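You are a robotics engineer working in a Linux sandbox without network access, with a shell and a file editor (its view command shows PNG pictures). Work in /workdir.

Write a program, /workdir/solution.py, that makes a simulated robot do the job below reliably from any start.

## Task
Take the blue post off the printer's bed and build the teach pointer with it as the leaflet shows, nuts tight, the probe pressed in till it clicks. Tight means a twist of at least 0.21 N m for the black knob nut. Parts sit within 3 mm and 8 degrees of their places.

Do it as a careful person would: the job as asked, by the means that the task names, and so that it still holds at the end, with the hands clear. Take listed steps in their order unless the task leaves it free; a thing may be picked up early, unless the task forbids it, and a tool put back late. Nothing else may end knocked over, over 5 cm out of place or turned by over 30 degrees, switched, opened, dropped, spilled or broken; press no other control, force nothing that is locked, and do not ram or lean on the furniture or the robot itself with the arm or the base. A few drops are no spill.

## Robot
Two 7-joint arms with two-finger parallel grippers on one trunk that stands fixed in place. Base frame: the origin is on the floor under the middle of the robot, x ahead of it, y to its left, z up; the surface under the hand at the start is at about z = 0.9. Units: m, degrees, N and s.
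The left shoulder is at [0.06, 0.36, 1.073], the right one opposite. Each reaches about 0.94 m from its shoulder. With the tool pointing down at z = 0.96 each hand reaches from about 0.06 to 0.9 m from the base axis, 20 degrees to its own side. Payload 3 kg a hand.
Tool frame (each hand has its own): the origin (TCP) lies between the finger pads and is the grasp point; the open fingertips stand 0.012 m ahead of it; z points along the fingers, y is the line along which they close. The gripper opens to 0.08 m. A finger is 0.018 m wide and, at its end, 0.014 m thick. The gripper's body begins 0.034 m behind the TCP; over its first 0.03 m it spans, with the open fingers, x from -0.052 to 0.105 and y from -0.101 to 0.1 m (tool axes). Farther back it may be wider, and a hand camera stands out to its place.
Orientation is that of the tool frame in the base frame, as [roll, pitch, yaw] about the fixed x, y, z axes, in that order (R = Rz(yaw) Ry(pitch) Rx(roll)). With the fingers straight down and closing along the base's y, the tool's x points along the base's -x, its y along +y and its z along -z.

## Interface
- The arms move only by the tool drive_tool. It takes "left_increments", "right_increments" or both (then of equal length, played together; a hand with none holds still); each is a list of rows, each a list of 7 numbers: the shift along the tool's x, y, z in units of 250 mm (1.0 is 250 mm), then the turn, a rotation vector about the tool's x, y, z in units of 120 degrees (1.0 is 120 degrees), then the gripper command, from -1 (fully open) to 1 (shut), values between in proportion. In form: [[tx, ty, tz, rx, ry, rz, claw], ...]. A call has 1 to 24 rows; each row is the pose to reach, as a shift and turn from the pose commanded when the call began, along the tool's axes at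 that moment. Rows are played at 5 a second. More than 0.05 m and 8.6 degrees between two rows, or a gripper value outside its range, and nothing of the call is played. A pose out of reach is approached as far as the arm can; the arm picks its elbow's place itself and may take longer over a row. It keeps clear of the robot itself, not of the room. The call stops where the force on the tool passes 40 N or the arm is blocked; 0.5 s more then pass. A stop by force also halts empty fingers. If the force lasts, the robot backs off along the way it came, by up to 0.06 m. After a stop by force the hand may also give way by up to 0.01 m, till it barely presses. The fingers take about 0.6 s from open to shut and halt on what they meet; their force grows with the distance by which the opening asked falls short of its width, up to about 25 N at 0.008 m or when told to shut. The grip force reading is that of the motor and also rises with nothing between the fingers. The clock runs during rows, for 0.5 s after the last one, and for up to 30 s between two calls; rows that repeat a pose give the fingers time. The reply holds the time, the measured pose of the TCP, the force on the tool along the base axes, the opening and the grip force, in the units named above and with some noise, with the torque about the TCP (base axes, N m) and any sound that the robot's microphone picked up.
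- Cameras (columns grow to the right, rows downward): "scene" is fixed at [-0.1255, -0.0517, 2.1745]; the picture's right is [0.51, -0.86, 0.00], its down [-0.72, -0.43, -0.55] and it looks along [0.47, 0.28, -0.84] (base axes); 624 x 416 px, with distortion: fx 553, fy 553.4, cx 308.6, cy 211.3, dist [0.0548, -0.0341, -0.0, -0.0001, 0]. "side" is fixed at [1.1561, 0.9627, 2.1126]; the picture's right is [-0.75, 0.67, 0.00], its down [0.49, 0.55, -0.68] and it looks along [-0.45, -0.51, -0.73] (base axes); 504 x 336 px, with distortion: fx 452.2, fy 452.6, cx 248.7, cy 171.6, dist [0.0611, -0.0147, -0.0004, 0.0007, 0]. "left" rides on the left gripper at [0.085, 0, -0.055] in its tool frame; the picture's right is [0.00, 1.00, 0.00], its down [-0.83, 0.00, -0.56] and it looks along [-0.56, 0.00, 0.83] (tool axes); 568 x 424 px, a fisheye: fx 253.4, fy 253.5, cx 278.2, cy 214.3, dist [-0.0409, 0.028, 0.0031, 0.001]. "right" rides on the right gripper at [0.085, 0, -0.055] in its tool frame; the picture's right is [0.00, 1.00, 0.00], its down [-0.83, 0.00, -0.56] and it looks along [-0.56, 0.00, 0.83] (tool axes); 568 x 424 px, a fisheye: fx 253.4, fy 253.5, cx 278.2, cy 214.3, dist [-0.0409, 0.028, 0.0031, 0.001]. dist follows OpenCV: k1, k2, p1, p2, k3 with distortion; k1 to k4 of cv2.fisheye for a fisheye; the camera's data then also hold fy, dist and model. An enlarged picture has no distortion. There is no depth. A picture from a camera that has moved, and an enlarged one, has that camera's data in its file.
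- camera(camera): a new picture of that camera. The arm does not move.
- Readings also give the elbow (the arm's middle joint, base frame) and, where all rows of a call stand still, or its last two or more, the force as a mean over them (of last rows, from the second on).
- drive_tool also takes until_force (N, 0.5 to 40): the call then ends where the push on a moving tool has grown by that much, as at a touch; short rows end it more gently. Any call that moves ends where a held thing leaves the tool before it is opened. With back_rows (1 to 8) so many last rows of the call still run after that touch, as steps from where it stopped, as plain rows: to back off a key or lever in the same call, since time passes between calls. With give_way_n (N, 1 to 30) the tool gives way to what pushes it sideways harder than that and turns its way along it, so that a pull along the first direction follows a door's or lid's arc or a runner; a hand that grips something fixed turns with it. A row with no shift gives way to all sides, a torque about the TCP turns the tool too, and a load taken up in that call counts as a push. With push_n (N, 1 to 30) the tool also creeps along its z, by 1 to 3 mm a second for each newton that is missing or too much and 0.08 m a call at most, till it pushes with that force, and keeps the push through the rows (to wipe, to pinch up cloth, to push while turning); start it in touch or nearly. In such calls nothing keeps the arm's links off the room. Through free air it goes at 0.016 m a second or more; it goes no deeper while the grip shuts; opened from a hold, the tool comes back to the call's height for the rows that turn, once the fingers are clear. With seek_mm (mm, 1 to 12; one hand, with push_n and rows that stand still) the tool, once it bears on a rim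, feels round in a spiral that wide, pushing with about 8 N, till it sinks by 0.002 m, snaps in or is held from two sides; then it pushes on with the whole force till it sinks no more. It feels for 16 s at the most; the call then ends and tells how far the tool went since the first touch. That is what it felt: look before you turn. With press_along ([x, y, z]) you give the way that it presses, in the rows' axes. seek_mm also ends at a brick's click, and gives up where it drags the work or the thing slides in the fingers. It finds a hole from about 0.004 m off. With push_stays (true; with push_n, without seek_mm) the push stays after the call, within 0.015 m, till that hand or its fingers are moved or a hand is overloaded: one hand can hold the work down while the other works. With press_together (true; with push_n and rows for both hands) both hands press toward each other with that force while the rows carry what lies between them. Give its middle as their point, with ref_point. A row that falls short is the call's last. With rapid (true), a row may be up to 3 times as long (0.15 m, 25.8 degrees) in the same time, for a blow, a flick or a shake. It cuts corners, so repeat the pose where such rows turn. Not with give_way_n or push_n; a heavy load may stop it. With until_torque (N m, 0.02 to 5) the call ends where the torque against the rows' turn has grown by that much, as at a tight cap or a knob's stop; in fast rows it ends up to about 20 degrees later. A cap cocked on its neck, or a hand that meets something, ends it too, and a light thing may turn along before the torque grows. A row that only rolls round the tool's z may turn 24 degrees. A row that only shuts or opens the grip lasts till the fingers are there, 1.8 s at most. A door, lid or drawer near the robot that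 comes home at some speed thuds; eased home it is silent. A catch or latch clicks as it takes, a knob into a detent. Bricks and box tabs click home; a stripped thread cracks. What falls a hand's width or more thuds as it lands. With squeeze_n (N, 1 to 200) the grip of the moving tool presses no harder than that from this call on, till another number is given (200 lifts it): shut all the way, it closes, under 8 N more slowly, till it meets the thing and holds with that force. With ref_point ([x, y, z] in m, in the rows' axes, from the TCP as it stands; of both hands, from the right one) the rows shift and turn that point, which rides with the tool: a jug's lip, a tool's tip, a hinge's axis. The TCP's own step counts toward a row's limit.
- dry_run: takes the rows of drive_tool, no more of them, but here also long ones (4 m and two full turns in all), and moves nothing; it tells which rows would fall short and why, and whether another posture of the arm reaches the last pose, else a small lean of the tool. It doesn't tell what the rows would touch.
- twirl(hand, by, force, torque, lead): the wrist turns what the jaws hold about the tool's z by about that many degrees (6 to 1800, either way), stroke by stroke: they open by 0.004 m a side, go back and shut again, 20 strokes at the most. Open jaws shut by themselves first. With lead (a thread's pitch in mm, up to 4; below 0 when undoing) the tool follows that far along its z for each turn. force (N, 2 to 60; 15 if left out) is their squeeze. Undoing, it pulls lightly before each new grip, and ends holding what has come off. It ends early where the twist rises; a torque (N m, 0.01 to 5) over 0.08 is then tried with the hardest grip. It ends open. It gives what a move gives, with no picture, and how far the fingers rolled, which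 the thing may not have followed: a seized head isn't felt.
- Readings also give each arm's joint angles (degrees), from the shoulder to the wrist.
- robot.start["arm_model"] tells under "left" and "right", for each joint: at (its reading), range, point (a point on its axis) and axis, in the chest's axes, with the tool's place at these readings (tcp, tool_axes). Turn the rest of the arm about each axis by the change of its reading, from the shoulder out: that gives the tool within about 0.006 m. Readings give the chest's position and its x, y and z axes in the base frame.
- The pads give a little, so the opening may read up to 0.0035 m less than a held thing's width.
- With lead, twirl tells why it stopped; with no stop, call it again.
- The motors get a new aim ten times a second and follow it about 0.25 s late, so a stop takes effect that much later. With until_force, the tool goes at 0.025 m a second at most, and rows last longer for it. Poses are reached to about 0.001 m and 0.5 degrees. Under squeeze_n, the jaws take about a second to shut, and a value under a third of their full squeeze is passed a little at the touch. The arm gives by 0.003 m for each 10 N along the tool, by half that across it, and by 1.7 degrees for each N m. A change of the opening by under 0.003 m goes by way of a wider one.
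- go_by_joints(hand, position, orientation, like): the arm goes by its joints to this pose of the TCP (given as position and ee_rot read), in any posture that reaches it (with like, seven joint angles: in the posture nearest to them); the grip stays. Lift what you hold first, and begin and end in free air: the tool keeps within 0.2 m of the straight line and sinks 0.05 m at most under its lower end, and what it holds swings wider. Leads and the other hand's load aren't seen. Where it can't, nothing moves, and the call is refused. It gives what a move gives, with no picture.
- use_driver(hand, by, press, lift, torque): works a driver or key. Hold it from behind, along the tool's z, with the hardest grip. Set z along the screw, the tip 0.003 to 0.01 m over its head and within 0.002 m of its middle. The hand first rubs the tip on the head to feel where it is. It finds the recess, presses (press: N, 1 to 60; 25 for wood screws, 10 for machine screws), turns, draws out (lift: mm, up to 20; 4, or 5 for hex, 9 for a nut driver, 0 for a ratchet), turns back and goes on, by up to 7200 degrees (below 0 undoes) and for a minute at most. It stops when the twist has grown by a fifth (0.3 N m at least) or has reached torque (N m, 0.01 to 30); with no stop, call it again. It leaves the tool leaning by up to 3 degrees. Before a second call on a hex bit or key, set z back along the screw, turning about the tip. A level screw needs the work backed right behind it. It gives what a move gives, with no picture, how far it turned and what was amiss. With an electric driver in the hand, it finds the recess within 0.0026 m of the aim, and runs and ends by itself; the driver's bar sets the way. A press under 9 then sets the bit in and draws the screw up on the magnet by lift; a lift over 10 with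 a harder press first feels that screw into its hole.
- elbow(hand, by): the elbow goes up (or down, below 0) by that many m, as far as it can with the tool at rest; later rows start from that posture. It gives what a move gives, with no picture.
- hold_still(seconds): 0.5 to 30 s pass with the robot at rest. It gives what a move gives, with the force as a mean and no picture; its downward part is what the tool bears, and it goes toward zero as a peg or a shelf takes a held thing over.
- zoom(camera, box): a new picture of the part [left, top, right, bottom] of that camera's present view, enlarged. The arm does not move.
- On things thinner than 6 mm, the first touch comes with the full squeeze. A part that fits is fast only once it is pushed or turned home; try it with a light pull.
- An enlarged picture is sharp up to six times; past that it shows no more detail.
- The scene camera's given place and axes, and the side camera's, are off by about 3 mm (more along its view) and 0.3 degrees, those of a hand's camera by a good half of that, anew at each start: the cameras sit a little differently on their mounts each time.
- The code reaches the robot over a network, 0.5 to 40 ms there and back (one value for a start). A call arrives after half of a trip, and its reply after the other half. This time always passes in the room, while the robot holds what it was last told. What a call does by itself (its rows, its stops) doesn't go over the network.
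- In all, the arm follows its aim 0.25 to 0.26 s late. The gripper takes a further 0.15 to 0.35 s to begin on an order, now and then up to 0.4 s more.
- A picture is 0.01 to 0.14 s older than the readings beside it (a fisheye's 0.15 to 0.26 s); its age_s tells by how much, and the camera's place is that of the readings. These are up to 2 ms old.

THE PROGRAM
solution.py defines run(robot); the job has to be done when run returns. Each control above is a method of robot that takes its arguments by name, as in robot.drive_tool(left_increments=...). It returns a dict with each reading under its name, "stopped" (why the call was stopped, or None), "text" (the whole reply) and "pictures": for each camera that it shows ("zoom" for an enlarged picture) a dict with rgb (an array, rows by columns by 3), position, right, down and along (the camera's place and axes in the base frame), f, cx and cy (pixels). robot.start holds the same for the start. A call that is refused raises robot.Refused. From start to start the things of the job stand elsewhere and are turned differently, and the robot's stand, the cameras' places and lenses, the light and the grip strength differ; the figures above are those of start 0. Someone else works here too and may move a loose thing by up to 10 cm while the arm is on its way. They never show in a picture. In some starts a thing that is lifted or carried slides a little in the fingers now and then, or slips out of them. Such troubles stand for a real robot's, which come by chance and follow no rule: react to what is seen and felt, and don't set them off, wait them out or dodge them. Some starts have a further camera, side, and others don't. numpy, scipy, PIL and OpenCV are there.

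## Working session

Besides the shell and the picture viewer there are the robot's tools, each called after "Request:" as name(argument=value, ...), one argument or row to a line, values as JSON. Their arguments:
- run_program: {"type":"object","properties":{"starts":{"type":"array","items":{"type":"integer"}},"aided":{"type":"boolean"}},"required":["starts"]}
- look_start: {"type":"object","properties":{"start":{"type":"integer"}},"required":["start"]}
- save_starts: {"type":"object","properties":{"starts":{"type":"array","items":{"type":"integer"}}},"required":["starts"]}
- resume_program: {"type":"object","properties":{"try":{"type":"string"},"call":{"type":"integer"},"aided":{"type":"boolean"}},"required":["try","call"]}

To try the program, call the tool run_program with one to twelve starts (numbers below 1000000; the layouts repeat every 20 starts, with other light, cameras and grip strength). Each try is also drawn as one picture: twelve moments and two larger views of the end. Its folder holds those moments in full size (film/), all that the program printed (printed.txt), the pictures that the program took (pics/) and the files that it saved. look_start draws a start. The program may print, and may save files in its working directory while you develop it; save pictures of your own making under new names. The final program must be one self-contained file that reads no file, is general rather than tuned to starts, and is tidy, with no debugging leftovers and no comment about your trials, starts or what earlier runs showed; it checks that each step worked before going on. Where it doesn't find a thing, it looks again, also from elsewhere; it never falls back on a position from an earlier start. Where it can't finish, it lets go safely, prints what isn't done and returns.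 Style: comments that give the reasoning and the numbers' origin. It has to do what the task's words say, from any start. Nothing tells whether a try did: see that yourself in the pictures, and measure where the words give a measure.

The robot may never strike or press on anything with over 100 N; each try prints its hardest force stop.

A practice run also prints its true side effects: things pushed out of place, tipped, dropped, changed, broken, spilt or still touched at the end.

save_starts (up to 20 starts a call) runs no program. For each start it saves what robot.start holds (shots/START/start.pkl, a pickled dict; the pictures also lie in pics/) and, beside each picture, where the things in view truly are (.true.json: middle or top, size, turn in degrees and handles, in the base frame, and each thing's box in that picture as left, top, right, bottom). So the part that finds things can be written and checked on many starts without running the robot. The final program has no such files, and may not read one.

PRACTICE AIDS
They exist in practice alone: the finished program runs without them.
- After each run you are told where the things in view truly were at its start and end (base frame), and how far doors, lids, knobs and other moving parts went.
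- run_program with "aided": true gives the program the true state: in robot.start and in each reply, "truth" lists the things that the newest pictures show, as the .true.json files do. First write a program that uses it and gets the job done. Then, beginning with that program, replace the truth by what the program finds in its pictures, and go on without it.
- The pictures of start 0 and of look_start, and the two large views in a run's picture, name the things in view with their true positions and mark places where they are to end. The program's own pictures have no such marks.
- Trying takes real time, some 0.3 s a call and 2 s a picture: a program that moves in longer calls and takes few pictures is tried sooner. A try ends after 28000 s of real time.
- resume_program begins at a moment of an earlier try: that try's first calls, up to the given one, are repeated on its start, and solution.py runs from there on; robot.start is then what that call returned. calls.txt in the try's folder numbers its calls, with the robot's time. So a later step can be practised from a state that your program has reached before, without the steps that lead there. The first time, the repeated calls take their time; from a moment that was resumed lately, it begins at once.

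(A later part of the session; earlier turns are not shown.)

```bash
cd /workdir && ls && wc -l src/*.py && grep -n "pick_way" src/*.py && grep -n "on_bed" src/*.py
```

```text
dev
old
pics
runs
shots
solution.py
src
start0
   303 src/10_geom.py
    92 src/20_parts.py
   235 src/30_vision.py
    83 src/35_kin.py
   156 src/40_arm.py
   335 src/50_room.py
    48 src/55_crew.py
   237 src/60_plan.py
   421 src/70_find.py
   400 src/80_job.py
  2310 total
src/60_plan.py:106:                ways = [[self.pick_way(space, yoke, [pose], grip) for space in spaces] for grip in yoke.seat_grips[:2]]
src/60_plan.py:183:    def pick_way(self, space, part, poses, grip, lift=14 * MM, bound=np.inf):
src/60_plan.py:215:                pick = self.pick_way(space, part, part.alike(part.pose, here), grip, lift, bound)
src/70_find.py:151:    def find_post_on_bed(self, post):
src/70_find.py:158:            on_bed, bench.bed = best_fit(views, BED, starts, 0.03, 3 * MM, FLAT)
src/70_find.py:164:            log('bed', on_bed, bench.bed, share, pose)
src/80_job.py:341:        if post.doubtful and not self.finder.find_post_on_bed(post):
src/80_job.py:343:        on_bed = self.bench.bed.inv()(post.pose.p)[0] > PRINTER_FRONT * MM
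src/80_job.py:344:        if on_bed and not self.put_aside(post):
```

```bash
cd /workdir && cat src/10_geom.py src/20_parts.py
```

```text
"""Takes the blue post off the printer's bed and builds the teach pointer with it.

The leaflet's order is: pin adapter, blue post, yoke, two knob nuts (tight), collar, cap, probe (till it clicks), guard.

The hands' cameras do all the seeing. Each thing is a solid whose edges are fitted to the pictures: first from afar,
again just before the fingers close, and once more in the fingers, over its seat. Grips and ways are chosen by trying
the hand's shape against all that has been found. The last millimetres go by touch. Every step is checked; one that
fails raises Trouble, after which the part is looked for anew and the step is tried another way.

Lengths are in metres and angles in degrees, unless a comment says otherwise.
"""
import functools
import heapq
import itertools
import warnings
from collections import Counter, namedtuple

import cv2
import numpy as np
from scipy.spatial import cKDTree
from scipy.spatial.transform import Rotation

MM = 0.001
UP = np.array([0.0, 0.0, 1.0])


class Trouble(Exception):
    """A step did not work out."""


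class NoView(Trouble):
    """No camera can be brought to see a place."""


# ---------------------------------------------------------------- frames

@functools.lru_cache(4096)
def turn(axis, degrees):
    return Rotation.from_euler(axis, degrees, degrees=True).as_matrix()


def from_rotvec(radians):
    return Rotation.from_rotvec(radians).as_matrix()


def unit(v):
    v = np.asarray(v, float)
    return v / np.maximum(np.linalg.norm(v, axis=-1, keepdims=True), 1e-12)


def wrap(degrees, period=360.0):
    return (degrees + period / 2) % period - period / 2


def heading(v):
    return float(np.degrees(np.arctan2(v[1], v[0])))


def angle_between(a, b):
    return float(np.degrees(np.arccos(np.clip(unit(a) @ unit(b), -1, 1))))


def swing(a, b):
    """The smallest rotation that takes direction a to direction b."""
    return from_rotvec(unit(np.cross(a, b)) * np.radians(angle_between(a, b)))


class Pose:
    """A rigid placement. a * b chains two of them; a(points) carries points out of a's frame."""

    def __init__(self, p=(0, 0, 0), R=np.eye(3)):
        self.p = np.array(p, float)
        self.R = np.array(R, float)

    def __mul__(self, other):
        return Pose(self(other.p), self.R @ other.R)

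    def __call__(self, points):
        return np.asarray(points, float) @ self.R.T + self.p

    def inv(self):
        return Pose(-self.R.T @ self.p, self.R.T)

    def shifted(self, by):
        return Pose(self.p + by, self.R)

    def raised(self, by):
        return self.shifted(by * UP)

    def backed(self, by):
        """Drawn back along its own z."""
        return self.shifted(-by * self.axis)

    def spun(self, degrees):
        """Turned about its own z."""
        return Pose(self.p, self.R @ turn('z', degrees))

    def nudged(self, step):
        """Moved by a small shift and rotation vector along its own axes."""
        return self * Pose(step[:3], from_rotvec(step[3:]))

    def step_to(self, other):
        rel = self.inv() * other
        return np.r_[rel.p, Rotation.from_matrix(rel.R).as_rotvec()]

    @property
    def axis(self):
        return self.R[:, 2]

    @property
    def yaw(self):
        return heading(swing(self.axis, UP) @ self.R[:, 0])

    @property
    def tilt(self):
        return angle_between(self.axis, UP)


def upright(p, yaw=0.0):
    return Pose(p, turn('z', yaw))


# ---------------------------------------------------------------- solids
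# A solid gives its edges, to be matched with pictures, and its skin, to keep the hands off it.

EDGE_SPACING, SKIN_SPACING = 1.5 * MM, 3 * MM


def ring(radius, count, at=(0, 0), phase=0.0):
    a = np.radians(phase) + np.arange(count) * 2 * np.pi / count
    return np.c_[at[0] + radius * np.cos(a), at[1] + radius * np.sin(a)]


def at_height(flat, z):
    return np.c_[flat, np.broadcast_to(z, len(flat))]


def lattice(*lines):
    return np.stack(np.meshgrid(*lines, indexing='ij'), -1).reshape(-1, len(lines))


def spaced(first, last, spacing):
    return np.linspace(first, last, int(abs(last - first) / spacing) + 2)


def block_skin(block, spacing):
    """Points all over the faces of a block given by its low and high corner."""
    lines = [spaced(low, high, spacing) for low, high in zip(*block)]
    return np.vstack([lattice(*lines[:k], lines[k][[0, -1]], *lines[k + 1:]) for k in range(3)])


def along_segments(starts, ends, spacing):
    """Points and directions spread over straight edges, off their very ends."""
    points, directions = [np.zeros((0, 3))], [np.zeros((0, 3))]
    for a, b in zip(starts, ends):
        count = max(1, int(np.linalg.norm(b - a) / spacing))
        points.append(a + np.outer((np.arange(count) + 0.5) / count, b - a))
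        directions.append(np.tile(unit(b - a), (count, 1)))
    return np.vstack(points), np.vstack(directions)


class Lines:
    """Mere lines through the given corners (mm). They can be seen, but hide nothing."""
    raster = None

    def __init__(self, *paths, spacing=EDGE_SPACING):
        paths = [np.array(path, float) * MM for path in paths]
        self.lines = along_segments(np.vstack([p[:-1] for p in paths]), np.vstack([p[1:] for p in paths]), spacing)
        self.skin = self.lines[0]

    def edges(self, eye):
        return self.lines


class Body:
    """A piece made from a flat section, which is kept as a raster to test points against."""
    CELL = 0.2 * MM

    def rasterise(self, outline, holes=()):
        self.corner = outline.min(0) - 4 * self.CELL
        columns, rows = ((outline.max(0) - self.corner) / self.CELL).astype(int) + 5
        raster = np.zeros((rows, columns), np.uint8)
        for polygon, value in [(outline, 1)] + [(hole, 0) for hole in holes]:
            cv2.fillPoly(raster, [np.round((polygon - self.corner) / self.CELL).astype(np.int32)], value)
        # Shaved a little, so that an edge does not hide itself.
        self.raster = cv2.erode(raster, np.ones((5, 5), np.uint8)).astype(bool)

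    def in_section(self, u, v):
        rows, columns = self.raster.shape
        i = np.clip(np.round((u - self.corner[0]) / self.CELL), 0, columns - 1).astype(int)
        j = np.clip(np.round((v - self.corner[1]) / self.CELL), 0, rows - 1).astype(int)
        return self.raster[j, i]


class Lathe(Body):
    """A turned body. profile: (radius, height) in mm; a third entry of 0 marks a rim too soft to show."""

    def __init__(self, profile, at=(0, 0)):
        self.at = np.array([at[0], at[1], 0.0]) * MM
        self.profile = np.array([p[:2] for p in profile], float) * MM
        self.rims = [rz for rz, p in zip(self.profile, profile) if rz[0] > 0.5 * MM and len(p) == 2]
        section = self.profile.copy()
        section[section[:, 0] == 0, 0] = -1 * MM
        self.rasterise(section)
        corners = at_height(self.profile, 0)
        section = np.vstack([corners, along_segments(corners, np.roll(corners, -1, 0), SKIN_SPACING)[0]])
        circles = [at_height(ring(r, 4 + 4 * int(1.6 * r / SKIN_SPACING)), z) for r, z, _ in section]
        self.skin = self.at + np.vstack(circles)

    def inside(self, points):
        q = points - self.at
        return self.in_section(np.hypot(q[..., 0], q[..., 1]), q[..., 2])

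    def edges(self, eye):
        points, directions = [], []
        for radius, z in self.rims:
            circle = ring(1.0, int(np.clip(2 * np.pi * radius / EDGE_SPACING, 16, 90)))
            points.append(at_height(circle * radius, z))
            directions.append(at_height(circle[:, ::-1] * [-1, 1], 0))
        # The outline of each cone or cylinder: where its surface normal is square to the line of sight.
        eye = eye - self.at
        reach, bearing = np.hypot(eye[0], eye[1]), np.arctan2(eye[1], eye[0])
        starts, ends = [], []
        for (r0, z0), (r1, z1) in zip(self.profile[:-1], self.profile[1:]):
            if z1 - z0 < 2 * MM:
                continue
            cosine = (r0 + (r1 - r0) / (z1 - z0) * (eye[2] - z0)) / max(reach, 1e-9)
            if abs(cosine) < 0.98:
                for a in (bearing + np.arccos(cosine), bearing - np.arccos(cosine)):
                    starts.append(np.array([r0 * np.cos(a), r0 * np.sin(a), z0]))
                    ends.append(np.array([r1 * np.cos(a), r1 * np.sin(a), z1]))
        sides = along_segments(starts, ends, EDGE_SPACING)
        return np.vstack(points + [sides[0]]) + self.at, np.vstack(directions + [sides[1]])


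class Prism(Body):
    """An outline with holes (mm), drawn up between two heights. Only the named faces' edges are used."""

    def __init__(self, outline, low, high, holes=(), faces=('top', 'bottom')):
        loops = [np.array(loop, float) * MM for loop in [outline, *holes]]
        self.low, self.high = low * MM, high * MM
        self.rasterise(loops[0], loops[1:])
        starts, ends = np.vstack(loops), np.vstack([np.roll(loop, -1, 0) for loop in loops])
        rim, directions = along_segments(at_height(starts, 0), at_height(ends, 0), EDGE_SPACING)
        heights = [{'top': self.high, 'bottom': self.low}[face] for face in faces]
        self.lines = (np.reshape([rim + z * UP for z in heights], (-1, 3)), np.tile(directions, (len(heights), 1)))
        face = lattice(*[spaced(a, b, SKIN_SPACING) for a, b in zip(starts.min(0), starts.max(0))])
        face = face[self.in_section(*face.T)]
        self.skin = np.vstack([rim[::2] + z * UP for z in spaced(self.low, self.high, SKIN_SPACING)]
                              + [at_height(face, z) for z in (self.low, self.high)])

    def inside(self, points):
        z = points[..., 2]
        return (z > self.low + 0.3 * MM) & (z < self.high - 0.3 * MM) & self.in_section(points[..., 0], points[..., 1])

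    def edges(self, eye):
        return self.lines


def bounds(points):
    return np.array([points.min(0), points.max(0)])


class Solid:
    """Pieces joined into one thing. Its frame has z along its axis and the origin under its foot."""

    def __init__(self, *pieces):
        self.pieces = pieces
        self.bodies = [(piece, bounds(piece.skin)) for piece in pieces if piece.raster is not None]
        self.skin = np.vstack([piece.skin for piece in pieces])
        self.sparse_skin = self.skin[np.unique(np.round(self.skin / (7 * MM)), axis=0, return_index=True)[1]]
        self.box = bounds(self.skin)
        self.middle, self.corners = self.box.mean(0), lattice(*self.box.T)
        self.radius = np.linalg.norm(self.skin - self.middle, axis=1).max()

    def edges(self, eye):
        found = [piece.edges(eye) for piece in self.pieces]
        return np.vstack([f[0] for f in found]), np.vstack([f[1] for f in found])

    def standing(self, at, R):
        """Its pose when turned by R, with its middle over the point at and its lowest point level with that."""
        return Pose(at - np.r_[(R @ self.middle)[:2], (self.skin @ R[2]).min()], R)

    def contains(self, points):
        return np.any([piece.inside(points) for piece, _ in self.bodies], 0)

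    def hides(self, points, eye):
        """Which of the points this solid hides from the eye (all in its own frame)."""
        hidden = np.zeros(len(points), bool)
        for piece, box in self.bodies:
            enter, leave = crossing(box, points, eye)
            i = np.flatnonzero((leave > enter) & ~hidden)
            t = enter[i, None] + (leave - enter)[i, None] * np.linspace(0, 1, 40) ** 1.5
            hidden[i] = piece.inside(points[i, None] + t[..., None] * (eye - points[i, None])).any(1)
        return hidden


def crossing(box, points, eye):
    """Where the way from each point to the eye enters and leaves a box, as fractions of that way."""
    rays = eye - points
    rays[np.abs(rays) < 1e-9] = 1e-9
    t = (box[:, None] - points) / rays
    return np.maximum(t.min(0).max(1), 0), np.minimum(t.max(0).min(1), 1)


# ---------------------------------------------------------------- the kit
# Sizes in mm, measured on the parts with the hand cameras. Built up, every part has yaw 0 in the
# stand's frame, whose y runs through the two studs.

STUD_Y = 58.65
FLANGE_TOP, PILLAR_TOP, STUD_TOP = 24.2, 67.6, 84.8
PIN_CIRCLE, PIN_BEARING = 24.9, 181.0
PINS = ring(PIN_CIRCLE, 3, phase=PIN_BEARING)
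KEY_AT = (-2.0, 0.55)               # the triangular key is off centre, so the adapter fits one way only
POST_FOOT, POST_NECK = (31.9, 10.7), (15.9, 51.4)


def rectangle(half_x, half_y, at=(0, 0), rounded=0.0):
    corners = [(half_x, half_y), (-half_x, half_y), (-half_x, -half_y), (half_x, -half_y)]
    arcs = [ring(rounded, 20, corner - np.sign(corner) * rounded, 90 * k)[:6 if rounded else 1]
            for k, corner in enumerate(corners)]
    return np.vstack(arcs) + at


def yoke_outline(waist=29.2, end=12.2):
    """The band round the middle eye and the two stud eyes."""
    a = np.arccos((waist - end) / STUD_Y)
    arcs = [(STUD_Y, end, -a, a), (0, waist, a, np.pi - a),
            (-STUD_Y, end, np.pi - a, np.pi + a), (0, waist, np.pi + a, 2 * np.pi - a)]
    return [(-radius * np.sin(t), y + radius * np.cos(t))
            for y, radius, first, last in arcs for t in np.linspace(first, last, 12)]


def on_cone(flat):
    """The points of the post's cone that lie over these."""
    return at_height(flat, np.interp(np.hypot(*flat.T), *zip(POST_NECK, POST_FOOT)))


STAND = Solid(
    Prism(rectangle(44.9, 72), 0, 12.5, faces=('top',)),
    Lathe([(0, 12.5), (31.4, 12.5, 0), (31.4, FLANGE_TOP - 0.6, 0), (30.85, FLANGE_TOP), (0, FLANGE_TOP)]),
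    Prism(ring(16, 3, KEY_AT, PIN_BEARING), FLANGE_TOP, 31, faces=()),
    *[Lathe([(0, 12.5), (6.95, 12.5, 0), (6.95, PILLAR_TOP), (2.87, PILLAR_TOP, 0), (2.87, STUD_TOP - 1, 0),
             (1.95, STUD_TOP), (0, STUD_TOP)], at=(0, y)) for y in (-STUD_Y, STUD_Y)])
ADAPTER = Solid(
    Prism(ring(30, 120), 0, 11.5, holes=[ring(17, 3, KEY_AT, PIN_BEARING)]),
    *[Lathe([(0, 11.5), (2.8, 11.5, 0), (2.8, 19.9, 0), (1.5, 21.4), (0, 21.4)], at=pin) for pin in PINS])
POST = Solid(Lathe([(0, 0), (31.9, 0), (*POST_FOOT, 0), (*POST_NECK, 0), (15.9, 134.3), (12.4, 137.9), (0, 137.9)]),
             Lines(*[on_cone(ring(5.2, 48, pin)[np.r_[:48, 0]]) for pin in PINS]))    # the mouths of its pin holes
YOKE = Solid(Prism(yoke_outline(), 0, 10, holes=[ring(25.2, 100), *[ring(3.4, 14, (0, y)) for y in (-STUD_Y, STUD_Y)]]))
NUT = Solid(Lathe([(3, 0), (8.3, 0), (8.3, 8.3, 0), (13.8, 8.3), (13.8, 18.3, 0), (13.1, 18.9), (4.1, 18.9),
                   (3, 17.9, 0)]))
COLLAR = Solid(Lathe([(21, 0), (27.4, 0), (27.4, 11.8), (23.2, 11.8, 0), (23.2, 50.9, 0), (21.6, 51.9),
                      (17.6, 51.9), (16.6, 50.9, 0), (16.6, 11, 0), (21, 11, 0)]))
CAP = Solid(Lathe([(16.5, 0), (19.8, 0, 0), (20.75, 1), (20.75, 22.5), (20, 23, 0), (20.2, 27, 0), (18, 29),
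                   (9.1, 29), (9.1, 38.2, 0), (8.35, 39.2), (5.1, 39.2), (4.3, 38.2), (4.3, 26, 0), (0, 26),
                   (0, 24), (16.5, 24, 0)]))
PROBE = Solid(Lathe([(0, 0), (4, 0), (4, 10.5, 0), (6.55, 10.5), (6.55, 35.6), (0.6, 52.5, 0), (0, 52.5)]))
GUARD = Solid(Lathe([(7, 0), (10.05, 0), (10.05, 44.7), (8.55, 46.2), (0, 46.2), (0, 44), (7, 44, 0)]))

# ---------------------------------------------------------------- the bench
# Each thing in its own frame, x away from the robot, z from the table top. All are looked for anew.

TABLE = 0.9                         # the task gives the height of the surface under the hands
TRAY_FLOOR, TRAY_RIM, REST_TOP, BED_TOP = 4, 12, 14, 89
TRAY_INSIDE = (94.7, 254.7)
TABLE_EDGE = -145                   # the near one, from the tray's middle
TRAY_WALLS = rectangle(97.7, 257.7, rounded=13), rectangle(*TRAY_INSIDE, rounded=10)
TRAY = Solid(Prism(TRAY_WALLS[0], 0, TRAY_RIM, holes=TRAY_WALLS[1:], faces=('top',)),
             Lines(*[at_height(np.vstack([wall, wall[:1]]), z) for wall, z in zip(TRAY_WALLS, (0, TRAY_FLOOR))],
                   spacing=3 * MM))
YOKE_RESTS = [(45, 115), (45, 205)]
PROBE_CUP, STAND_PLACE = (40, -205), (10, 0)
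TRAY_FITTINGS = Solid(*[Prism(rectangle(25, 4, at), TRAY_FLOOR, REST_TOP) for at in YOKE_RESTS],
                      Lathe([(4.5, TRAY_FLOOR, 0), (11.15, TRAY_FLOOR), (11.15, 11.8), (4.5, 11.8)], at=PROBE_CUP))

# The leaflet's easel, from the middle of its edge next to the tray: the lines of that end, and its skin: the board,
# and from where the ribs behind it begin a whole wedge.
EASEL = np.array([(96.5, 0, 1), (-96.5, 0, 1), (56, 0, 264)])
LEAFLET = Solid(Lines(EASEL, *[[corner, corner + (0, length, 0)] for corner, length in zip(EASEL, (60, 150, 150))],
                      spacing=4 * MM))
LEAFLET_SKIN = np.vstack([Lines(EASEL[[1, 2, 0][:2 + (y > 45)]] + (0, y, 0), spacing=5 * MM).skin
                          for y in range(0, 421, 12)])

# The printer, from under the middle of its bed: the copper plate, and blocks that the arms keep out of.
BED = Solid(Lines(at_height(rectangle(84, 85)[[0, 1, 2, 3, 0]], BED_TOP), spacing=3 * MM))
PRINTER_FRONT = -120
PRINTER_BLOCKS = np.array([
    [(-107, -310, 0), (120, -133, 410)], [(-100, 167, 0), (120, 220, 410)],      # its two sides
    [(-100, -133, 365), (120, 167, 410)], [(-107, -133, 0), (-60, 167, 55)],     # top and base
    [(-122, -105, 0), (105, 105, 92)],                                           # the bed's carrier
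    [(-12, -115, 272), (15, 107, 365)], [(15, -115, 250), (120, 107, 365)],      # cable chain and head
    [(20, 95, 0), (120, 167, 365)], [(20, -133, 0), (120, -105, 365)],           # the two lead screws
    [(-60, -310, 410), (120, 220, 640)], [(-125, 250, 0), (0, 615, 260)]]) * MM  # spool, and the laptop beside it
PRINTER_SKIN = np.vstack([block_skin(block, 12 * MM) for block in PRINTER_BLOCKS])
```

```bash
cd /workdir && cat src/60_plan.py
```

```text
# ---------------------------------------------------------------- choosing grips and places

Goal = namedtuple('Goal', 'is_seat places')         # places: (cost, the part's pose, how far above it to begin)

HOVER = 9 * MM                      # a held part waits this far over what it is to go on to
MOST_LEAN = 95                      # degrees from straight down
STROKES = (100, 70, 45)             # degrees that a nut is turned by at a time, as the post leaves room
PUSHING_LEANS = (0, 20, -20, 35, 47, 58)    # degrees; beyond these the hand's camera or cable box meets the floor
SLIDES = np.array([25, 45, 80]) * MM    # how far a part is pushed that lies where it cannot be gripped


def lean_cost(tool):
    """Fingers pointing down and closing level are best."""
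    lean, roll = np.degrees(np.arccos(np.clip(tool.R[2, [2, 1]], -1, 1))) - [180, 90]
    return (lean / 50) ** 2 + (roll / 20) ** 2 if abs(lean) < MOST_LEAN and abs(roll) < 40 else np.inf


def turned_about(centre, degrees, pose):
    """The pose turned about the vertical through centre."""
    return upright(centre, degrees) * pose.shifted(-centre)


def leaving(tool, width):
    """The stops at which the fingers let go and draw back."""
    return [(tool, width + FINGER_PLAY), (tool.backed(APPROACH), width + FINGER_PLAY)]


def cheapest(ways):
    return min(filter(None, ways), key=lambda way: way.cost, default=None)


def best_over(grips, ends, search, enough=40):
    """The cheapest Way that search(grip, bound) finds.

    Grips are tried from the least leaning on, as judged at ends (lists of the part's poses), and only a few
    more once one works.
    """
    leans = [sum(min(lean_cost(pose * grip.tool) for pose in poses) for poses in ends) for grip in grips]
    best, bound = None, np.inf
    for lean, grip in sorted(zip(leans, grips), key=lambda item: item[0] + item[1].cost):
        if lean + grip.cost >= bound or not enough:
            break
        way = search(grip, bound - grip.cost)
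        if way:
            best, bound = way, grip.cost + way.cost - 0.1
        enough -= best is not None
    return best


class Planner:
    def __init__(self, bench, arms):
        self.bench, self.arms = bench, arms

    def seat_goal(self, part):
        # The post's top would meet the hand's body before the collar is down, so that may slide the last bit alone.
        shorts = np.array([0, 13, 19, 25] if part.solid is COLLAR else [0]) * MM
        return Goal(True, [(30 * short, seat.raised(short), part.entry + HOVER - short)
                           for seat in self.bench.seats(part) for short in shorts])

    def ground_plan(self, part):
        """All that takes up room on the tray, seen from above."""
        things = [(solid, pose) for solid, pose in self.bench.things(part) if solid is not TRAY]
        return cKDTree(np.vstack([pose(solid.skin)[:, :2] for solid, pose in things]))

    def rest_goal(self, part, tilt):
        """The freest spots on the tray for the part to rest at that tilt; away from here and from parts due sooner."""
        bench = self.bench
        radius = np.hypot(*part.resting(np.zeros(3), 0, tilt)(part.solid.skin).T[:2]).max()
        inside = np.array(TRAY_INSIDE) * MM
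        flat = lattice(*[spaced(-half, half, 10 * MM) for half in inside])
        spots = bench.tray(at_height(flat, TRAY_FLOOR * MM))
        to_things = self.ground_plan(part).query(spots[:, :2])[0] - radius
        to_rim = (inside - np.abs(flat)).min(1) - radius
        sooner = [other.pose.p for other in bench.parts[:bench.parts.index(part) + 1] if other.pose] + [bench.stand.p]
        costs = (np.where((to_things > 8 * MM) & (to_rim > 4 * MM), 0, np.inf)
                 + 2 * np.maximum(1 - to_things / 0.05, 0) ** 2 + np.maximum(1 - to_rim / 0.025, 0) ** 2
                 + 3 * np.maximum(1 - cKDTree(sooner).query(spots)[0] / 0.17, 0))
        # A part that lies is put down pointing another way, since this way it was of no use.
        lying = part.pose and abs(part.pose.tilt - tilt) < 15
        headings = [yaw for yaw in range(0, 360, 30) if not lying or abs(wrap(yaw - heading(part.pose.axis))) > 50]
        places = []
        while np.isfinite(costs.min()) and len(places) < (48 if tilt % 180 else 7):
            cost, spot = costs.min(), spots[costs.argmin()]
            places += [(cost, part.resting(spot, yaw, tilt), 25 * MM) for yaw in (headings if tilt % 180 else [0])]
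            costs[np.linalg.norm(spots - spot, axis=1) < 35 * MM] = np.inf
        return Goal(False, places)

    def perch_goal(self, yoke):
        """Places where the yoke leans on the tray's rim, with an end sticking out for the fingers to get round."""
        ground, places = self.ground_plan(yoke), []
        fingers = lattice([-47, -40, 40, 47], [-9, 0, 9], [0]) * MM
        footprint = np.vstack([yoke.solid.sparse_skin, fingers])
        spaces = [Space(self.bench, arm, yoke) for arm in self.arms]
        sides = zip((0, 90, 180, 270), [TRAY_INSIDE, TRAY_INSIDE[::-1]] * 2)
        for (yaw, (along, out)), over in itertools.product(sides, (46, 33)):
            slope = np.degrees(np.arcsin((TRAY_RIM - TRAY_FLOOR) / (over + yoke.solid.box[1, 1] / MM)))
            on_rim = Pose(R=turn('x', slope)) * Pose((0, -over * MM, 0))
            for x in spaced(51 - along, along - 51, 12):
                pose = self.bench.tray * upright((0, 0, 0), yaw) * Pose(np.array([x, out, TRAY_RIM]) * MM) * on_rim
                room = ground.query(pose(footprint)[:, :2])[0].min()
                if room < 3 * MM or (yoke.pose and np.linalg.norm(pose.p - yoke.pose.p) < 30 * MM):
                    continue
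                # The grip by the end, which this is all for, has to be possible there; at two leans, for a margin.
                ways = [[self.pick_way(space, yoke, [pose], grip) for space in spaces] for grip in yoke.seat_grips[:2]]
                if all(map(any, ways)):
                    places.append((8 * MM / room + cheapest(ways[0]).cost, pose, 25 * MM))
        return Goal(False, sorted(places, key=lambda place: place[0])[:16])

    def rest_goals(self, part, tilt):
        """Where to put a part that can't go to its seat as it is: each a step nearer that than the next."""
        if part.solid is YOKE:
            yield self.perch_goal(part)
        if part.solid is not YOKE or tilt > 30:
            yield self.rest_goal(part, 0)
        if tilt > 30:
            # Let go at 25 degrees, a low part rights itself.
            yield from (self.rest_goal(part, rest) for rest in (25, *part.rests[1:]) if rest < 180)
        if tilt > 130:
            # Close to the floor the hand swings through 75 degrees in all. From 110 a low part topples on to its side.
            yield from (self.rest_goal(part, rest) for rest in (110, 180))

    def goals(self, part):
        return itertools.chain([self.seat_goal(part)], self.rest_goals(part, part.pose.tilt))

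    def in_the_way(self, part):
        """The loose parts, nearest first, without which there would be a grip for this one."""
        loose = [other for other in self.bench.parts if other.pose and other not in (part, *self.bench.built)]
        for other in sorted(loose, key=lambda other: np.linalg.norm(other.pose.p - part.pose.p)):
            pose, other.pose = other.pose, None
            possible = any(self.choose_pick(part, goal) for goal in self.goals(part))
            other.pose = pose
            if possible:
                yield other

    def free_slides(self, part):
        """How the part can be slid: (cost, bearing, length). What counts is the room beside and over it then."""
        bench, middle, ground = self.bench, part.pose(part.solid.middle), self.ground_plan(part)
        own, others = part.pose(part.solid.sparse_skin), bench.skin(part)
        near = others[np.linalg.norm(others - middle, axis=1) < part.solid.radius + SLIDES[-1]]
        tall = cKDTree(others[others[:, 2] > TABLE + 60 * MM, :2])
        for bearing, length in itertools.product(range(0, 360, 15), SLIDES):
            shift = length * turn('z', bearing)[:, 0]
            # Raised a little, so that what it lies on does not count as in its way.
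            poses = [part.pose.shifted(k * shift).raised(2 * MM) for k in spaced(0, 1, 4 * MM / length)]
            met = [part.solid.contains(pose.inv()(near)).sum() for pose in poses]
            if max(met) <= met[0] and bench.tray.inv()(middle + shift)[0] > (TABLE_EDGE + 20) * MM:
                beside = min(ground.query((own + shift)[:, :2])[0].min(), 40 * MM)
                over = min(tall.query((middle + shift)[:2])[0], 120 * MM)
                off_tray = 1 - bench.on_tray(own + shift).mean()
                yield 60 * MM / (beside + 10 * MM) + (120 * MM - over) / (20 * MM) + 2 * off_tray, bearing, length

    def push_way(self, part):
        """The easiest way to slide the part to more room, with shut fingers behind it or in the yoke's eye."""
        own, middle, options = part.pose(part.solid.skin), part.pose(part.solid.middle), []
        # The tips go just over what the part lies on, or just over the tray's rim.
        low, high = bounds(own[:, 2])
        heights = [z for z in (low + 3 * MM, TABLE + (TRAY_RIM + 2) * MM) if low < z < high - 2 * MM]
        for cost, bearing, length in self.free_slides(part):
            ahead, aside, _ = turn('z', bearing).T
            behind = ((own - middle) @ ahead)[np.abs((own - middle) @ aside) < 15 * MM].min() - 20 * MM
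            offsets = [behind, 0] if part.solid is YOKE else [behind]
            for offset, z, yaw, lean in itertools.product(offsets, heights, range(0, 360, 90), PUSHING_LEANS):
                tips = np.r_[(middle + offset * ahead)[:2], z + 10 * MM * abs(np.sin(np.radians(lean)))]
                start = tool_pose(tips, bearing + yaw, lean).backed(12 * MM)
                end = start.shifted((length + 8 * MM) * ahead)
                stops = [(pose, 0) for pose in (start.backed(APPROACH), start, end, end.backed(APPROACH))]
                options.append((cost + lean_cost(start), stops))
        space = Space(self.bench, self.arms[0])
        options = [(cost, stops) for cost, stops in options if np.isfinite(space.crowding(stops[1::-1], ROOM_TO_GRIP))]
        return cheapest(Space(self.bench, arm, part).easiest(options) for arm in self.arms)

    def lift(self, part):
        """How far the part has to go straight up to be free of what it stands in or on."""
        own = part.pose(part.solid.skin)
        middle = part.pose(part.solid.middle)[:2]
        radius = np.linalg.norm(own[:, :2] - middle, axis=1).max()
        rest = np.vstack([pose(solid.skin) for solid, pose in self.bench.things(part)])
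        top = rest[np.linalg.norm(rest[:, :2] - middle, axis=1) < radius, 2].max(initial=0)
        return max(top - own[:, 2].min() + HOVER, 14 * MM)

    def pick_way(self, space, part, poses, grip, lift=14 * MM, bound=np.inf):
        tools, width = [pose * grip.tool for pose in poses], grip.width
        options = [(lean_cost(tool), leaving(tool, width)[::-1] + [(tool, width), (tool.raised(lift), width)])
                   for tool in tools]
        return space.easiest(options, bound=bound)

    def place_way(self, space, part, goal, held, width, spins=(0,), bound=np.inf):
        """The easiest way to put the part, held like that, at one of the goal's places."""
        options, grip = [], held.inv()
        for cost, place, rise in goal.places:
            for tool in [pose * grip for pose in part.alike(place, spins)]:
                total, stops = cost + lean_cost(tool), [(tool.raised(rise), width), (tool, width)]
                if total >= bound:
                    continue
                if goal.is_seat and part.solid is NUT:
                    ends = [turned_about(place.p, -stroke, tool) for stroke in STROKES[:2]]
                    options += [(total + rank, stops + [(end, width)] + leaving(end, width))
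                                for rank, end in enumerate(ends)]
                else:
                    options.append((total, stops + leaving(tool, width)))
        return space.easiest(options, bound=bound)

    def choose_pick(self, part, goal):
        """The way to grip the part from which it can be put at one of the goal's places, both at the least cost."""
        spaces, lift = [Space(self.bench, arm, part) for arm in self.arms], self.lift(part)
        ends = [part.alike(pose, part.spins) for pose in [part.pose] + [place for _, place, _ in goal.places[:1]]]

        def search(grip, bound):
            found, spins = None, [spin for spin in part.spins if spin % grip.every == 0]
            # On the seat the part's turn about its axis counts, so pick and place have to agree in it.
            pairs = [([spin], [spin]) for spin in spins] if goal.is_seat else [(spins, part.spins)]
            for (here, there), space in itertools.product(pairs, spaces):
                pick = self.pick_way(space, part, part.alike(part.pose, here), grip, lift, bound)
                place = pick and self.place_way(space, part, goal, grip.tool.inv(), grip.width, there,
                                                bound - pick.cost)
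                if place:
                    found = pick._replace(cost=pick.cost + place.cost)
                    bound = found.cost - 0.1
            return found

        return best_over(part.seat_grips if goal.is_seat else part.grips, ends, search) if goal.places else None

    def stroke_way(self, nut, seat):
        """The easiest way to turn a nut that is on its stud, all the way down."""
        spaces, poses = [Space(self.bench, arm, nut) for arm in self.arms], nut.alike(seat)

        def search(grip, bound):
            options = []
            for tool, (rank, stroke) in itertools.product([pose * grip.tool for pose in poses], enumerate(STROKES)):
                stops = leaving(tool, grip.width)[::-1] + leaving(turned_about(seat.p, -stroke, tool), grip.width)
                options.append((lean_cost(tool) + rank, stops))
            return cheapest(space.easiest(options, bound=bound) for space in spaces)

        # The twist that the fingers can give hangs on the grip, so that counts threefold.
        return best_over([grip._replace(cost=3 * grip.cost) for grip in nut.seat_grips], [poses], search)
```

```bash
cd /workdir && cat src/80_job.py
```

```text
# ---------------------------------------------------------------- the job

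TOUCH = 4.0                         # N: well over the force reading's noise of 0.5
PITCH = 1 * MM                      # of the M6 studs
TIGHT = 0.21                        # N m, from the task
SURELY_TIGHT = TIGHT + 0.04         # a torque reading is off by 0.03 N m, the mean of three by 0.02
LIGHT, FIRM, FULL = 4, 24, 200      # squeezes (N); the pads slip on a knob at some 0.012 N m for each newton
MOST_STEPS = 70                     # a job without mishaps takes about 22
MOST_MISHAPS = 8                    # with one part


def moved_with(change, stops):
    return [(change * tool, opening) for tool, opening in stops]


def height_of_load(arm):
    return arm.pose(arm.held.p)[2]


class Builder:
    def __init__(self, robot):
        self.crew = Crew(robot)
        self.bench = self.crew.bench
        self.finder, self.planner = Finder(self.crew), Planner(self.bench, self.crew.arms)

    def require_room(self, arm, part, stops):
        if np.isinf(Space(self.bench, arm, part).crowding(stops, ROOM_TO_GRIP / 3)):
            raise Trouble(f'there is no room for the hand at the {part.name}')

    def close_in(self, arm, tool):
        """From the hover pose to the grip pose, with open fingers. A touch at the very end is the floor's."""
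        arm.move(tool.backed(APPROACH))
        if arm.feel(tool.backed(8 * MM), 1.5 * TOUCH) or arm.feel(tool, TOUCH, 2 * MM):
            if np.linalg.norm(arm.pose.p - tool.p) > 3 * MM:
                arm.move(tool.backed(APPROACH))
                raise Trouble('the fingers met something on the way in')
            arm.move(arm.pose.backed(MM))

    def let_go(self, arm):
        """Open the fingers and draw them back."""
        if arm.load:
            arm.load.pose, arm.load = arm.pose * arm.held, None
        here = arm.pose
        arm.set_opening(min(arm.width + FINGER_PLAY, WIDEST), squeeze_n=FULL)
        arm.feel(here.backed(APPROACH), 3 * TOUCH, 5 * MM)

    # ------------------------------------------------------------ taking and putting down

    def pick(self, part, way):
        arm, before = way.arm, part.pose
        self.crew.travel(way)
        self.finder.check_from_hover(part, arm)
        stops = moved_with(part.pose * before.inv(), way.stops)
        self.require_room(arm, part, stops)
        (tool, arm.width), (lifted, _) = stops[2:]
        part.doubtful = True
        self.close_in(arm, tool)
        arm.set_opening(0)
        # The pads give, so the opening reads up to 3.5 mm less than the part's width.
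        if not -6 * MM < arm.opening - arm.width < 3 * MM:
            log('width', arm.opening, arm.width)
            self.let_go(arm)
            raise Trouble(f'the fingers did not close on the {part.name}')
        arm.load, arm.held, part.pose = part, arm.pose.inv() * part.pose, None
        if arm.feel(lifted, 3.5 * TOUCH):
            self.let_go(arm)
            raise Trouble(f'the {part.name} is caught')
        self.finder.check_in_hand(arm)
        if (arm.pose * arm.held).p[2] - before.p[2] < 4 * MM and part.solid is not YOKE:
            self.let_go(arm)
            raise Trouble(f'the {part.name} did not come up with the fingers')

    def line_up(self, arm, way, held, place_of, also=np.zeros((0, 3))):
        """Look at the load and bring it over its place, till a look calls for no more than a small move.

        The way was planned for the load held like that. place_of(view, planned) gives its exact place.
        Gives the way's stops as they now are.
        """
        planned = way.stops[1][0] * held
        for _ in range(4):
            view = self.finder.check_in_hand(arm, also)
            place = place_of(view, planned)
            regrip = held * arm.held.inv()
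            stops = [(tool * regrip, opening) for tool, opening in moved_with(place * planned.inv(), way.stops)]
            self.require_room(arm, arm.load, stops)
            change = arm.aim.step_to(stops[0][0])
            arm.feel(stops[0][0], 2 * TOUCH)
            if np.linalg.norm(change[:3]) < 4 * MM and np.linalg.norm(change[3:]) < np.radians(4):
                return stops
        raise Trouble(f'the {arm.load.name} keeps moving in the fingers')

    def set_down(self, arm, way):
        part = arm.load
        tool = self.line_up(arm, way, arm.held, lambda view, planned: planned)[1][0]
        touched = arm.feel(tool.raised(-4 * MM), TOUCH, 2 * MM)
        part.doubtful = not touched or abs(arm.pose.p[2] - tool.p[2]) > 3 * MM or (tool * arm.held).tilt > 30
        log('set down', touched, (arm.pose.p - tool.p) / MM)
        self.let_go(arm)
        part.pose = self.finder.settled(part, part.pose)

    def put(self, arm, goals):
        """Put the load at the first of the goals that it can be brought to as it is held."""
        part = arm.load
        space = Space(self.bench, arm)
        for goal in goals:
            way = self.planner.place_way(space, part, goal, arm.held, arm.width, (0,) if goal.is_seat else part.spins)
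            if way:
                log('put', part.name, goal.is_seat, way)
                self.crew.travel(way)
                return self.insert(arm, way) if goal.is_seat else self.set_down(arm, way)
        raise Trouble(f'there is no place for the {part.name} as it is held')

    def free_hands(self):
        """Put down whatever is held: on a free spot if that works, else straight down from where it is."""
        for arm in self.crew.arms:
            for _ in range(3):
                if arm.load:
                    self.attempt(self.put, arm, self.planner.rest_goals(arm.load, 180))
            if arm.load:
                self.attempt(arm.feel, arm.aim.raised(TABLE - arm.aim.p[2]), TOUCH, 3 * MM)
                self.let_go(arm)

    def move_on(self, part, goals):
        """Take the part and bring it to the first of the goals that some grip allows. Gives whether one did."""
        goals = iter(goals)
        for goal in goals:
            way = self.planner.choose_pick(part, goal)
            if way:
                log('pick', part.name, goal.is_seat, way)
                self.pick(part, way)
                self.put(way.arm, itertools.chain([goal], goals))
                return True
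        return False

    def put_aside(self, part):
        return self.move_on(part, self.planner.rest_goals(part, part.pose.tilt))

    def push(self, part):
        way, part.doubtful = self.planner.push_way(part), True
        if not way:
            raise Trouble(f'the {part.name} cannot be gripped where it is')
        log('push', part.name, way)
        arm, (start, _), (end, _) = way.arm, *way.stops[1:3]
        self.crew.travel(way)
        self.close_in(arm, start)
        blocked = arm.feel(end, 0.75 * TOUCH, 3 * MM)       # less than would make the stand walk
        shift = arm.pose.p - start.p
        log('pushed', blocked, shift / MM, arm.force)
        part.pose = part.pose.shifted(shift - 8 * MM * unit(shift))
        arm.feel(arm.aim.shifted(-3 * MM * unit(shift)).backed(APPROACH), 3 * TOUCH, 5 * MM)
        if blocked:
            raise Trouble(f'the {part.name} is caught')

    # ------------------------------------------------------------ putting parts together

    def exact_seat(self, part, view, planned):
        """The seat as the picture shows it: over the part that guides it there, turned like that if it matters."""
        bench, others = self.bench, [(part.solid, view.tool * view.arm.held)]
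        if part.base:
            share, base = fit([view], part.base.solid, part.base.pose, spread(0.7, 0.7, 0, 0, 0, 1), 2 * MM,
                              bench.things(part.base) + others)
            base = base if share > FAIR else part.base.pose
        else:
            share, base = fit([view], STAND, bench.stand, spread(2, 2, 0, 0, 0, 1), 3 * MM, bench.things()[3:] + others)
            base = base if share > FAIR else bench.stand
            bench.move_stand(base)
        seat = min(bench.seats(part), key=lambda seat: np.linalg.norm(seat.p - planned.p))
        mouth = base([0, 0, part.base.solid.box[1, 2]]) if part.base else seat.p
        twist = wrap(base.yaw - planned.yaw, part.period) if part.period > 15 else 0
        log('seat', share, base)
        return upright([*mouth[:2], planned.p[2]], planned.yaw + twist)

    def insert(self, arm, way):
        part, held = arm.load, arm.held
        planned = way.stops[1][0] * held
        around = planned.p + lattice([-1, 1], [-1, 1], [-1, 0]) * 25 * MM + part.entry * UP * (part.solid is not YOKE)
        for _ in range(4):
            stops = self.line_up(arm, way, held, functools.partial(self.exact_seat, part), around)
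            gap = self.lower(arm, planned.p[2])
            done = gap < part.guided
            if done and part.solid is NUT:
                done = self.start_nut(arm, stops)
            if done and part.solid is PROBE:
                done = self.press_probe(arm, planned.p[2])
            if done:
                self.let_go(arm)
                arm.settle()
                if not self.finder.shows_seated(part, [arm.zoom(part.pose(part.solid.corners))]):
                    self.finder.check_assembly()
                return
            rise = max(gap, part.entry * (part.solid is not YOKE)) + HOVER
            arm.feel(arm.aim.raised(rise - height_of_load(arm) + planned.p[2]), 4 * TOUCH)
            way = way._replace(stops=[(way.stops[1][0].raised(rise), arm.width), *way.stops[1:]])
        raise Trouble(f'the {part.name} does not go on')

    def lower(self, arm, level):
        """Straight down to the level, feeling for the way in where the load stops on a rim. Gives how high it stays.

        Once on its guide a part needs no more help, and feeling round would only drag the stand.
        """
        part = arm.load
        beyond = 0 if part.solid is COLLAR else 3 * MM
        pace = (1.2 if part.stiff else 2) * MM
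        arm.feel(arm.aim.raised(level + part.stiff - beyond - height_of_load(arm)), TOUCH, pace)
        log('lowered', part.name, (height_of_load(arm) - level) / MM, arm.force)
        for _ in range(2):
            if height_of_load(arm) - level > part.guided:
                self.finder.check_in_hand(arm)          # it may only have slid in the fingers
            if height_of_load(arm) - level > part.guided:
                arm.seek(1.5 * TOUCH)
                log('sought', part.name, (height_of_load(arm) - level) / MM, arm.force, arm.reply['stopped'])
        return height_of_load(arm) - level

    def press_probe(self, arm, level):
        """Through the catch in the cap's bore. Gives whether that clicked, or else the probe is seen to be home."""
        # The catch gives at about 12 N, and the probe slides in the fingers at about 20 N.
        for _ in range(3):
            arm.feel(arm.aim.raised(level - 6 * MM - height_of_load(arm)), max(17 - abs(arm.force[2]), 3), 0.8 * MM)
            log('press', (height_of_load(arm) - level) / MM, arm.force, arm.reply['stopped'])
            heard = str(arm.reply.get('heard'))
            arm.feel(arm.pose, 5 * TOUCH)               # takes the push off
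            if 'snap' in heard or 'click' in heard:
                return True
            self.finder.check_in_hand(arm)
        return height_of_load(arm) - level < SEATED

    # ------------------------------------------------------------ the nuts

    def screw(self, arm, centre, degrees, press=0.0, **options):
        """Turn clockwise about the stud, going down with its thread and by press."""
        poses = [turned_about(centre, -a, arm.aim).raised(-press - PITCH * a / 360) for a in spaced(0, degrees, 8)[1:]]
        arm.play(poses, **options)

    def start_nut(self, arm, stops):
        """Turn the nut from the stud's tip on to the thread. Gives whether it then holds against a light pull."""
        press = 1.2 * MM                # 4 N, as the arm gives by 0.3 mm a newton
        stroke = angle_between(stops[1][0].R[:, 1], stops[2][0].R[:, 1])
        self.screw(arm, (arm.pose * arm.held).p, stroke, press, until_torque=0.15)
        log('nut turned', arm.force, arm.reply['stopped'])
        arm.play([arm.aim.raised(press)])
        before = arm.pose
        held_back = arm.feel(arm.aim.raised(4 * MM), 3.5, MM)
        log('pull', held_back, (arm.pose.p - before.p) / MM, arm.force)
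        return held_back and arm.pose.p[2] - before.p[2] < 1.5 * MM

    def turn_home(self, arm, centre, stroke):
        """One stroke, in small steps from where the twist begins to rise. Gives the highest twist over three steps."""
        start, twists, step = arm.aim, [0, 0, 0], 3
        self.screw(arm, centre, stroke, until_torque=TIGHT / 2)
        for _ in range(int((stroke - angle_between(arm.aim.R[:, 1], start.R[:, 1])) / step)):
            self.screw(arm, centre, step)
            twists.append(arm.reading('torque')[2] + np.cross(arm.pose.p - centre, arm.force)[2])
            if np.mean(twists[-3:]) > SURELY_TIGHT:
                break
        log('home', np.array(twists[3:]), arm.force, arm.reading('grasp_force'))
        return np.convolve(twists, np.ones(3) / 3, 'valid').max()

    def run_down(self, arm, nut, seat, tool, stroke):
        """Stroke after stroke, from the tool pose on. Gives the highest twist.

        The stand is loose and walks at a side push of 4 N, as a firm grip gives that is 1 mm off the stud. So the
        nut is run down with a light grip and only then gripped firmly; but not with all that a strong gripper
        has, which would turn the stand along.
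        """
        light, twists = int((nut.pose.p[2] - seat.p[2]) / PITCH * 360 / stroke) + 2, [0]
        for squeeze in [LIGHT * nut.tries] * light + [FIRM] * int(700 / stroke):
            arm.set_opening(0, squeeze_n=squeeze)
            if abs(arm.opening - arm.width) > 4 * MM:
                break
            if squeeze == FIRM:
                twists.append(self.turn_home(arm, nut.pose.p, stroke))
            else:
                self.screw(arm, nut.pose.p, stroke, until_torque=TIGHT)
                log('stroke False', arm.reply['stopped'], arm.reading('torque'), arm.force, arm.opening / MM, arm.reading('grasp_force'))
            # Three strokes with slipping pads have given all that the fingers can give.
            if twists[-1] > SURELY_TIGHT or sum(twist > 0.7 * TIGHT for twist in twists) == 3:
                break
            sunk = min(PITCH * stroke / 360, nut.pose.p[2] - seat.p[2])
            nut.pose, tool = nut.pose.raised(-sunk), tool.raised(-sunk)
            arm.set_opening(arm.width + FINGER_PLAY, squeeze_n=FULL)
            arm.play(line(arm.aim, tool, 20 * MM, 18) + [tool], rapid=True)
        self.let_go(arm)
        return max(twists)

    def tighten(self, nut):
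        """The post keeps the hand from turning round, so the nut is turned in strokes."""
        seat = self.bench.seat_of(nut)
        way = self.planner.stroke_way(nut, seat)
        if not way:
            raise Trouble('there is no room to turn the nut')
        log('strokes', way)
        arm, (tool, opening), (turned, _) = way.arm, *way.stops[1:3]
        arm.width = opening - FINGER_PLAY
        self.crew.travel(way)
        self.finder.check_from_hover(nut, arm, ON_STUD)
        tool = tool.shifted(nut.pose.p - seat.p)
        self.close_in(arm, tool)
        nut.tries += 1
        nut.twist = self.run_down(arm, nut, seat, tool, angle_between(tool.R[:, 1], turned.R[:, 1]))
        print(f'A nut is tightened to {nut.twist:.2f} N m.')
        if nut.twist < TIGHT and nut.tries < 3:
            nut.doubtful = True
            raise Trouble('the nut has not got tight')

    # ------------------------------------------------------------ the steps

    def attempt(self, step, *arguments):
        """Run a step. Gives whether it went without trouble; if not, the next try will go about it another way."""
        try:
            step(*arguments)
            return True
        except Trouble as trouble:
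            print('Trouble:', trouble)
            if self.crew.working:
                self.crew.working.arm.mishaps.append(self.crew.working.stops[0][0])
            return False

    def persist(self, step, *arguments, tries):
        for _ in range(tries):
            if self.attempt(step, *arguments):
                return
            self.free_hands()
        raise Trouble(f'no success in {tries} tries')

    def look_round(self):
        """Find the bench, set the cameras right, and find the parts on the tray."""
        bench, finder, post = self.bench, self.finder, self.bench.parts[1]
        finder.find_bench()
        for arm in self.crew.arms:
            self.persist(finder.calibrate, arm, tries=3)
        views = finder.survey()
        finder.measure_tray(views)
        finder.take_stock(views, post)
        for part in bench.parts:
            if part.doubtful and part is not post:
                self.attempt(finder.locate, part)

    def take_off_bed(self, post):
        if post.doubtful and not self.finder.find_post_on_bed(post):
            self.finder.locate(post)
        on_bed = self.bench.bed.inv()(post.pose.p)[0] > PRINTER_FRONT * MM
        if on_bed and not self.put_aside(post):
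            post.doubtful = True
            raise Trouble('the blue post cannot be gripped on the bed')

    def make_room(self, part):
        """For a part that cannot be gripped: take away another that is in the way, or else push it clear."""
        if not any(self.put_aside(other) for other in self.planner.in_the_way(part)):
            self.push(part)

    def advance(self, part):
        """One step with the part that is due: to its seat if it can go there as it lies, else to a better place."""
        if part.doubtful or not part.pose:
            self.finder.locate(part)
        if not self.bench.seat_of(part):
            if not self.move_on(part, self.planner.goals(part)):
                self.make_room(part)
            return
        if part.solid is NUT:
            self.tighten(part)
        self.bench.built.append(part)
        # Tightening drags the stand a little.
        if part.solid is NUT or not self.bench.due:
            self.finder.check_assembly()

    def recover(self, thoroughly):
        """After a mishap other things may have moved, too."""
        self.free_hands()
        if self.bench.built:
            self.attempt(self.finder.check_assembly)
        if thoroughly:
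            self.attempt(lambda: self.finder.take_stock(self.finder.survey()))

    def assemble(self):
        bench, mishaps = self.bench, Counter()
        for _ in range(MOST_STEPS):
            part = bench.due
            if not part or mishaps[part] == MOST_MISHAPS:
                return
            if not self.attempt(self.advance, part):
                mishaps[part] += 1
                self.recover(mishaps[part] % 2 == 0)

    def build(self):
        self.look_round()
        self.persist(self.take_off_bed, self.bench.parts[1], tries=MOST_MISHAPS)
        self.assemble()


def run(robot):
    builder = Builder(robot)
    builder.attempt(builder.build)
    builder.free_hands()
    builder.attempt(builder.crew.park)
    bench = builder.bench
    undone = [f'the {part.name} is not built in' for part in bench.parts if part not in bench.built]
    undone += [f'a {part.name} may not be tight' for part in bench.built if part.solid is NUT and part.twist < TIGHT]
    print('Not done: ' + '; '.join(undone) if undone else 'The teach pointer is built.')
```

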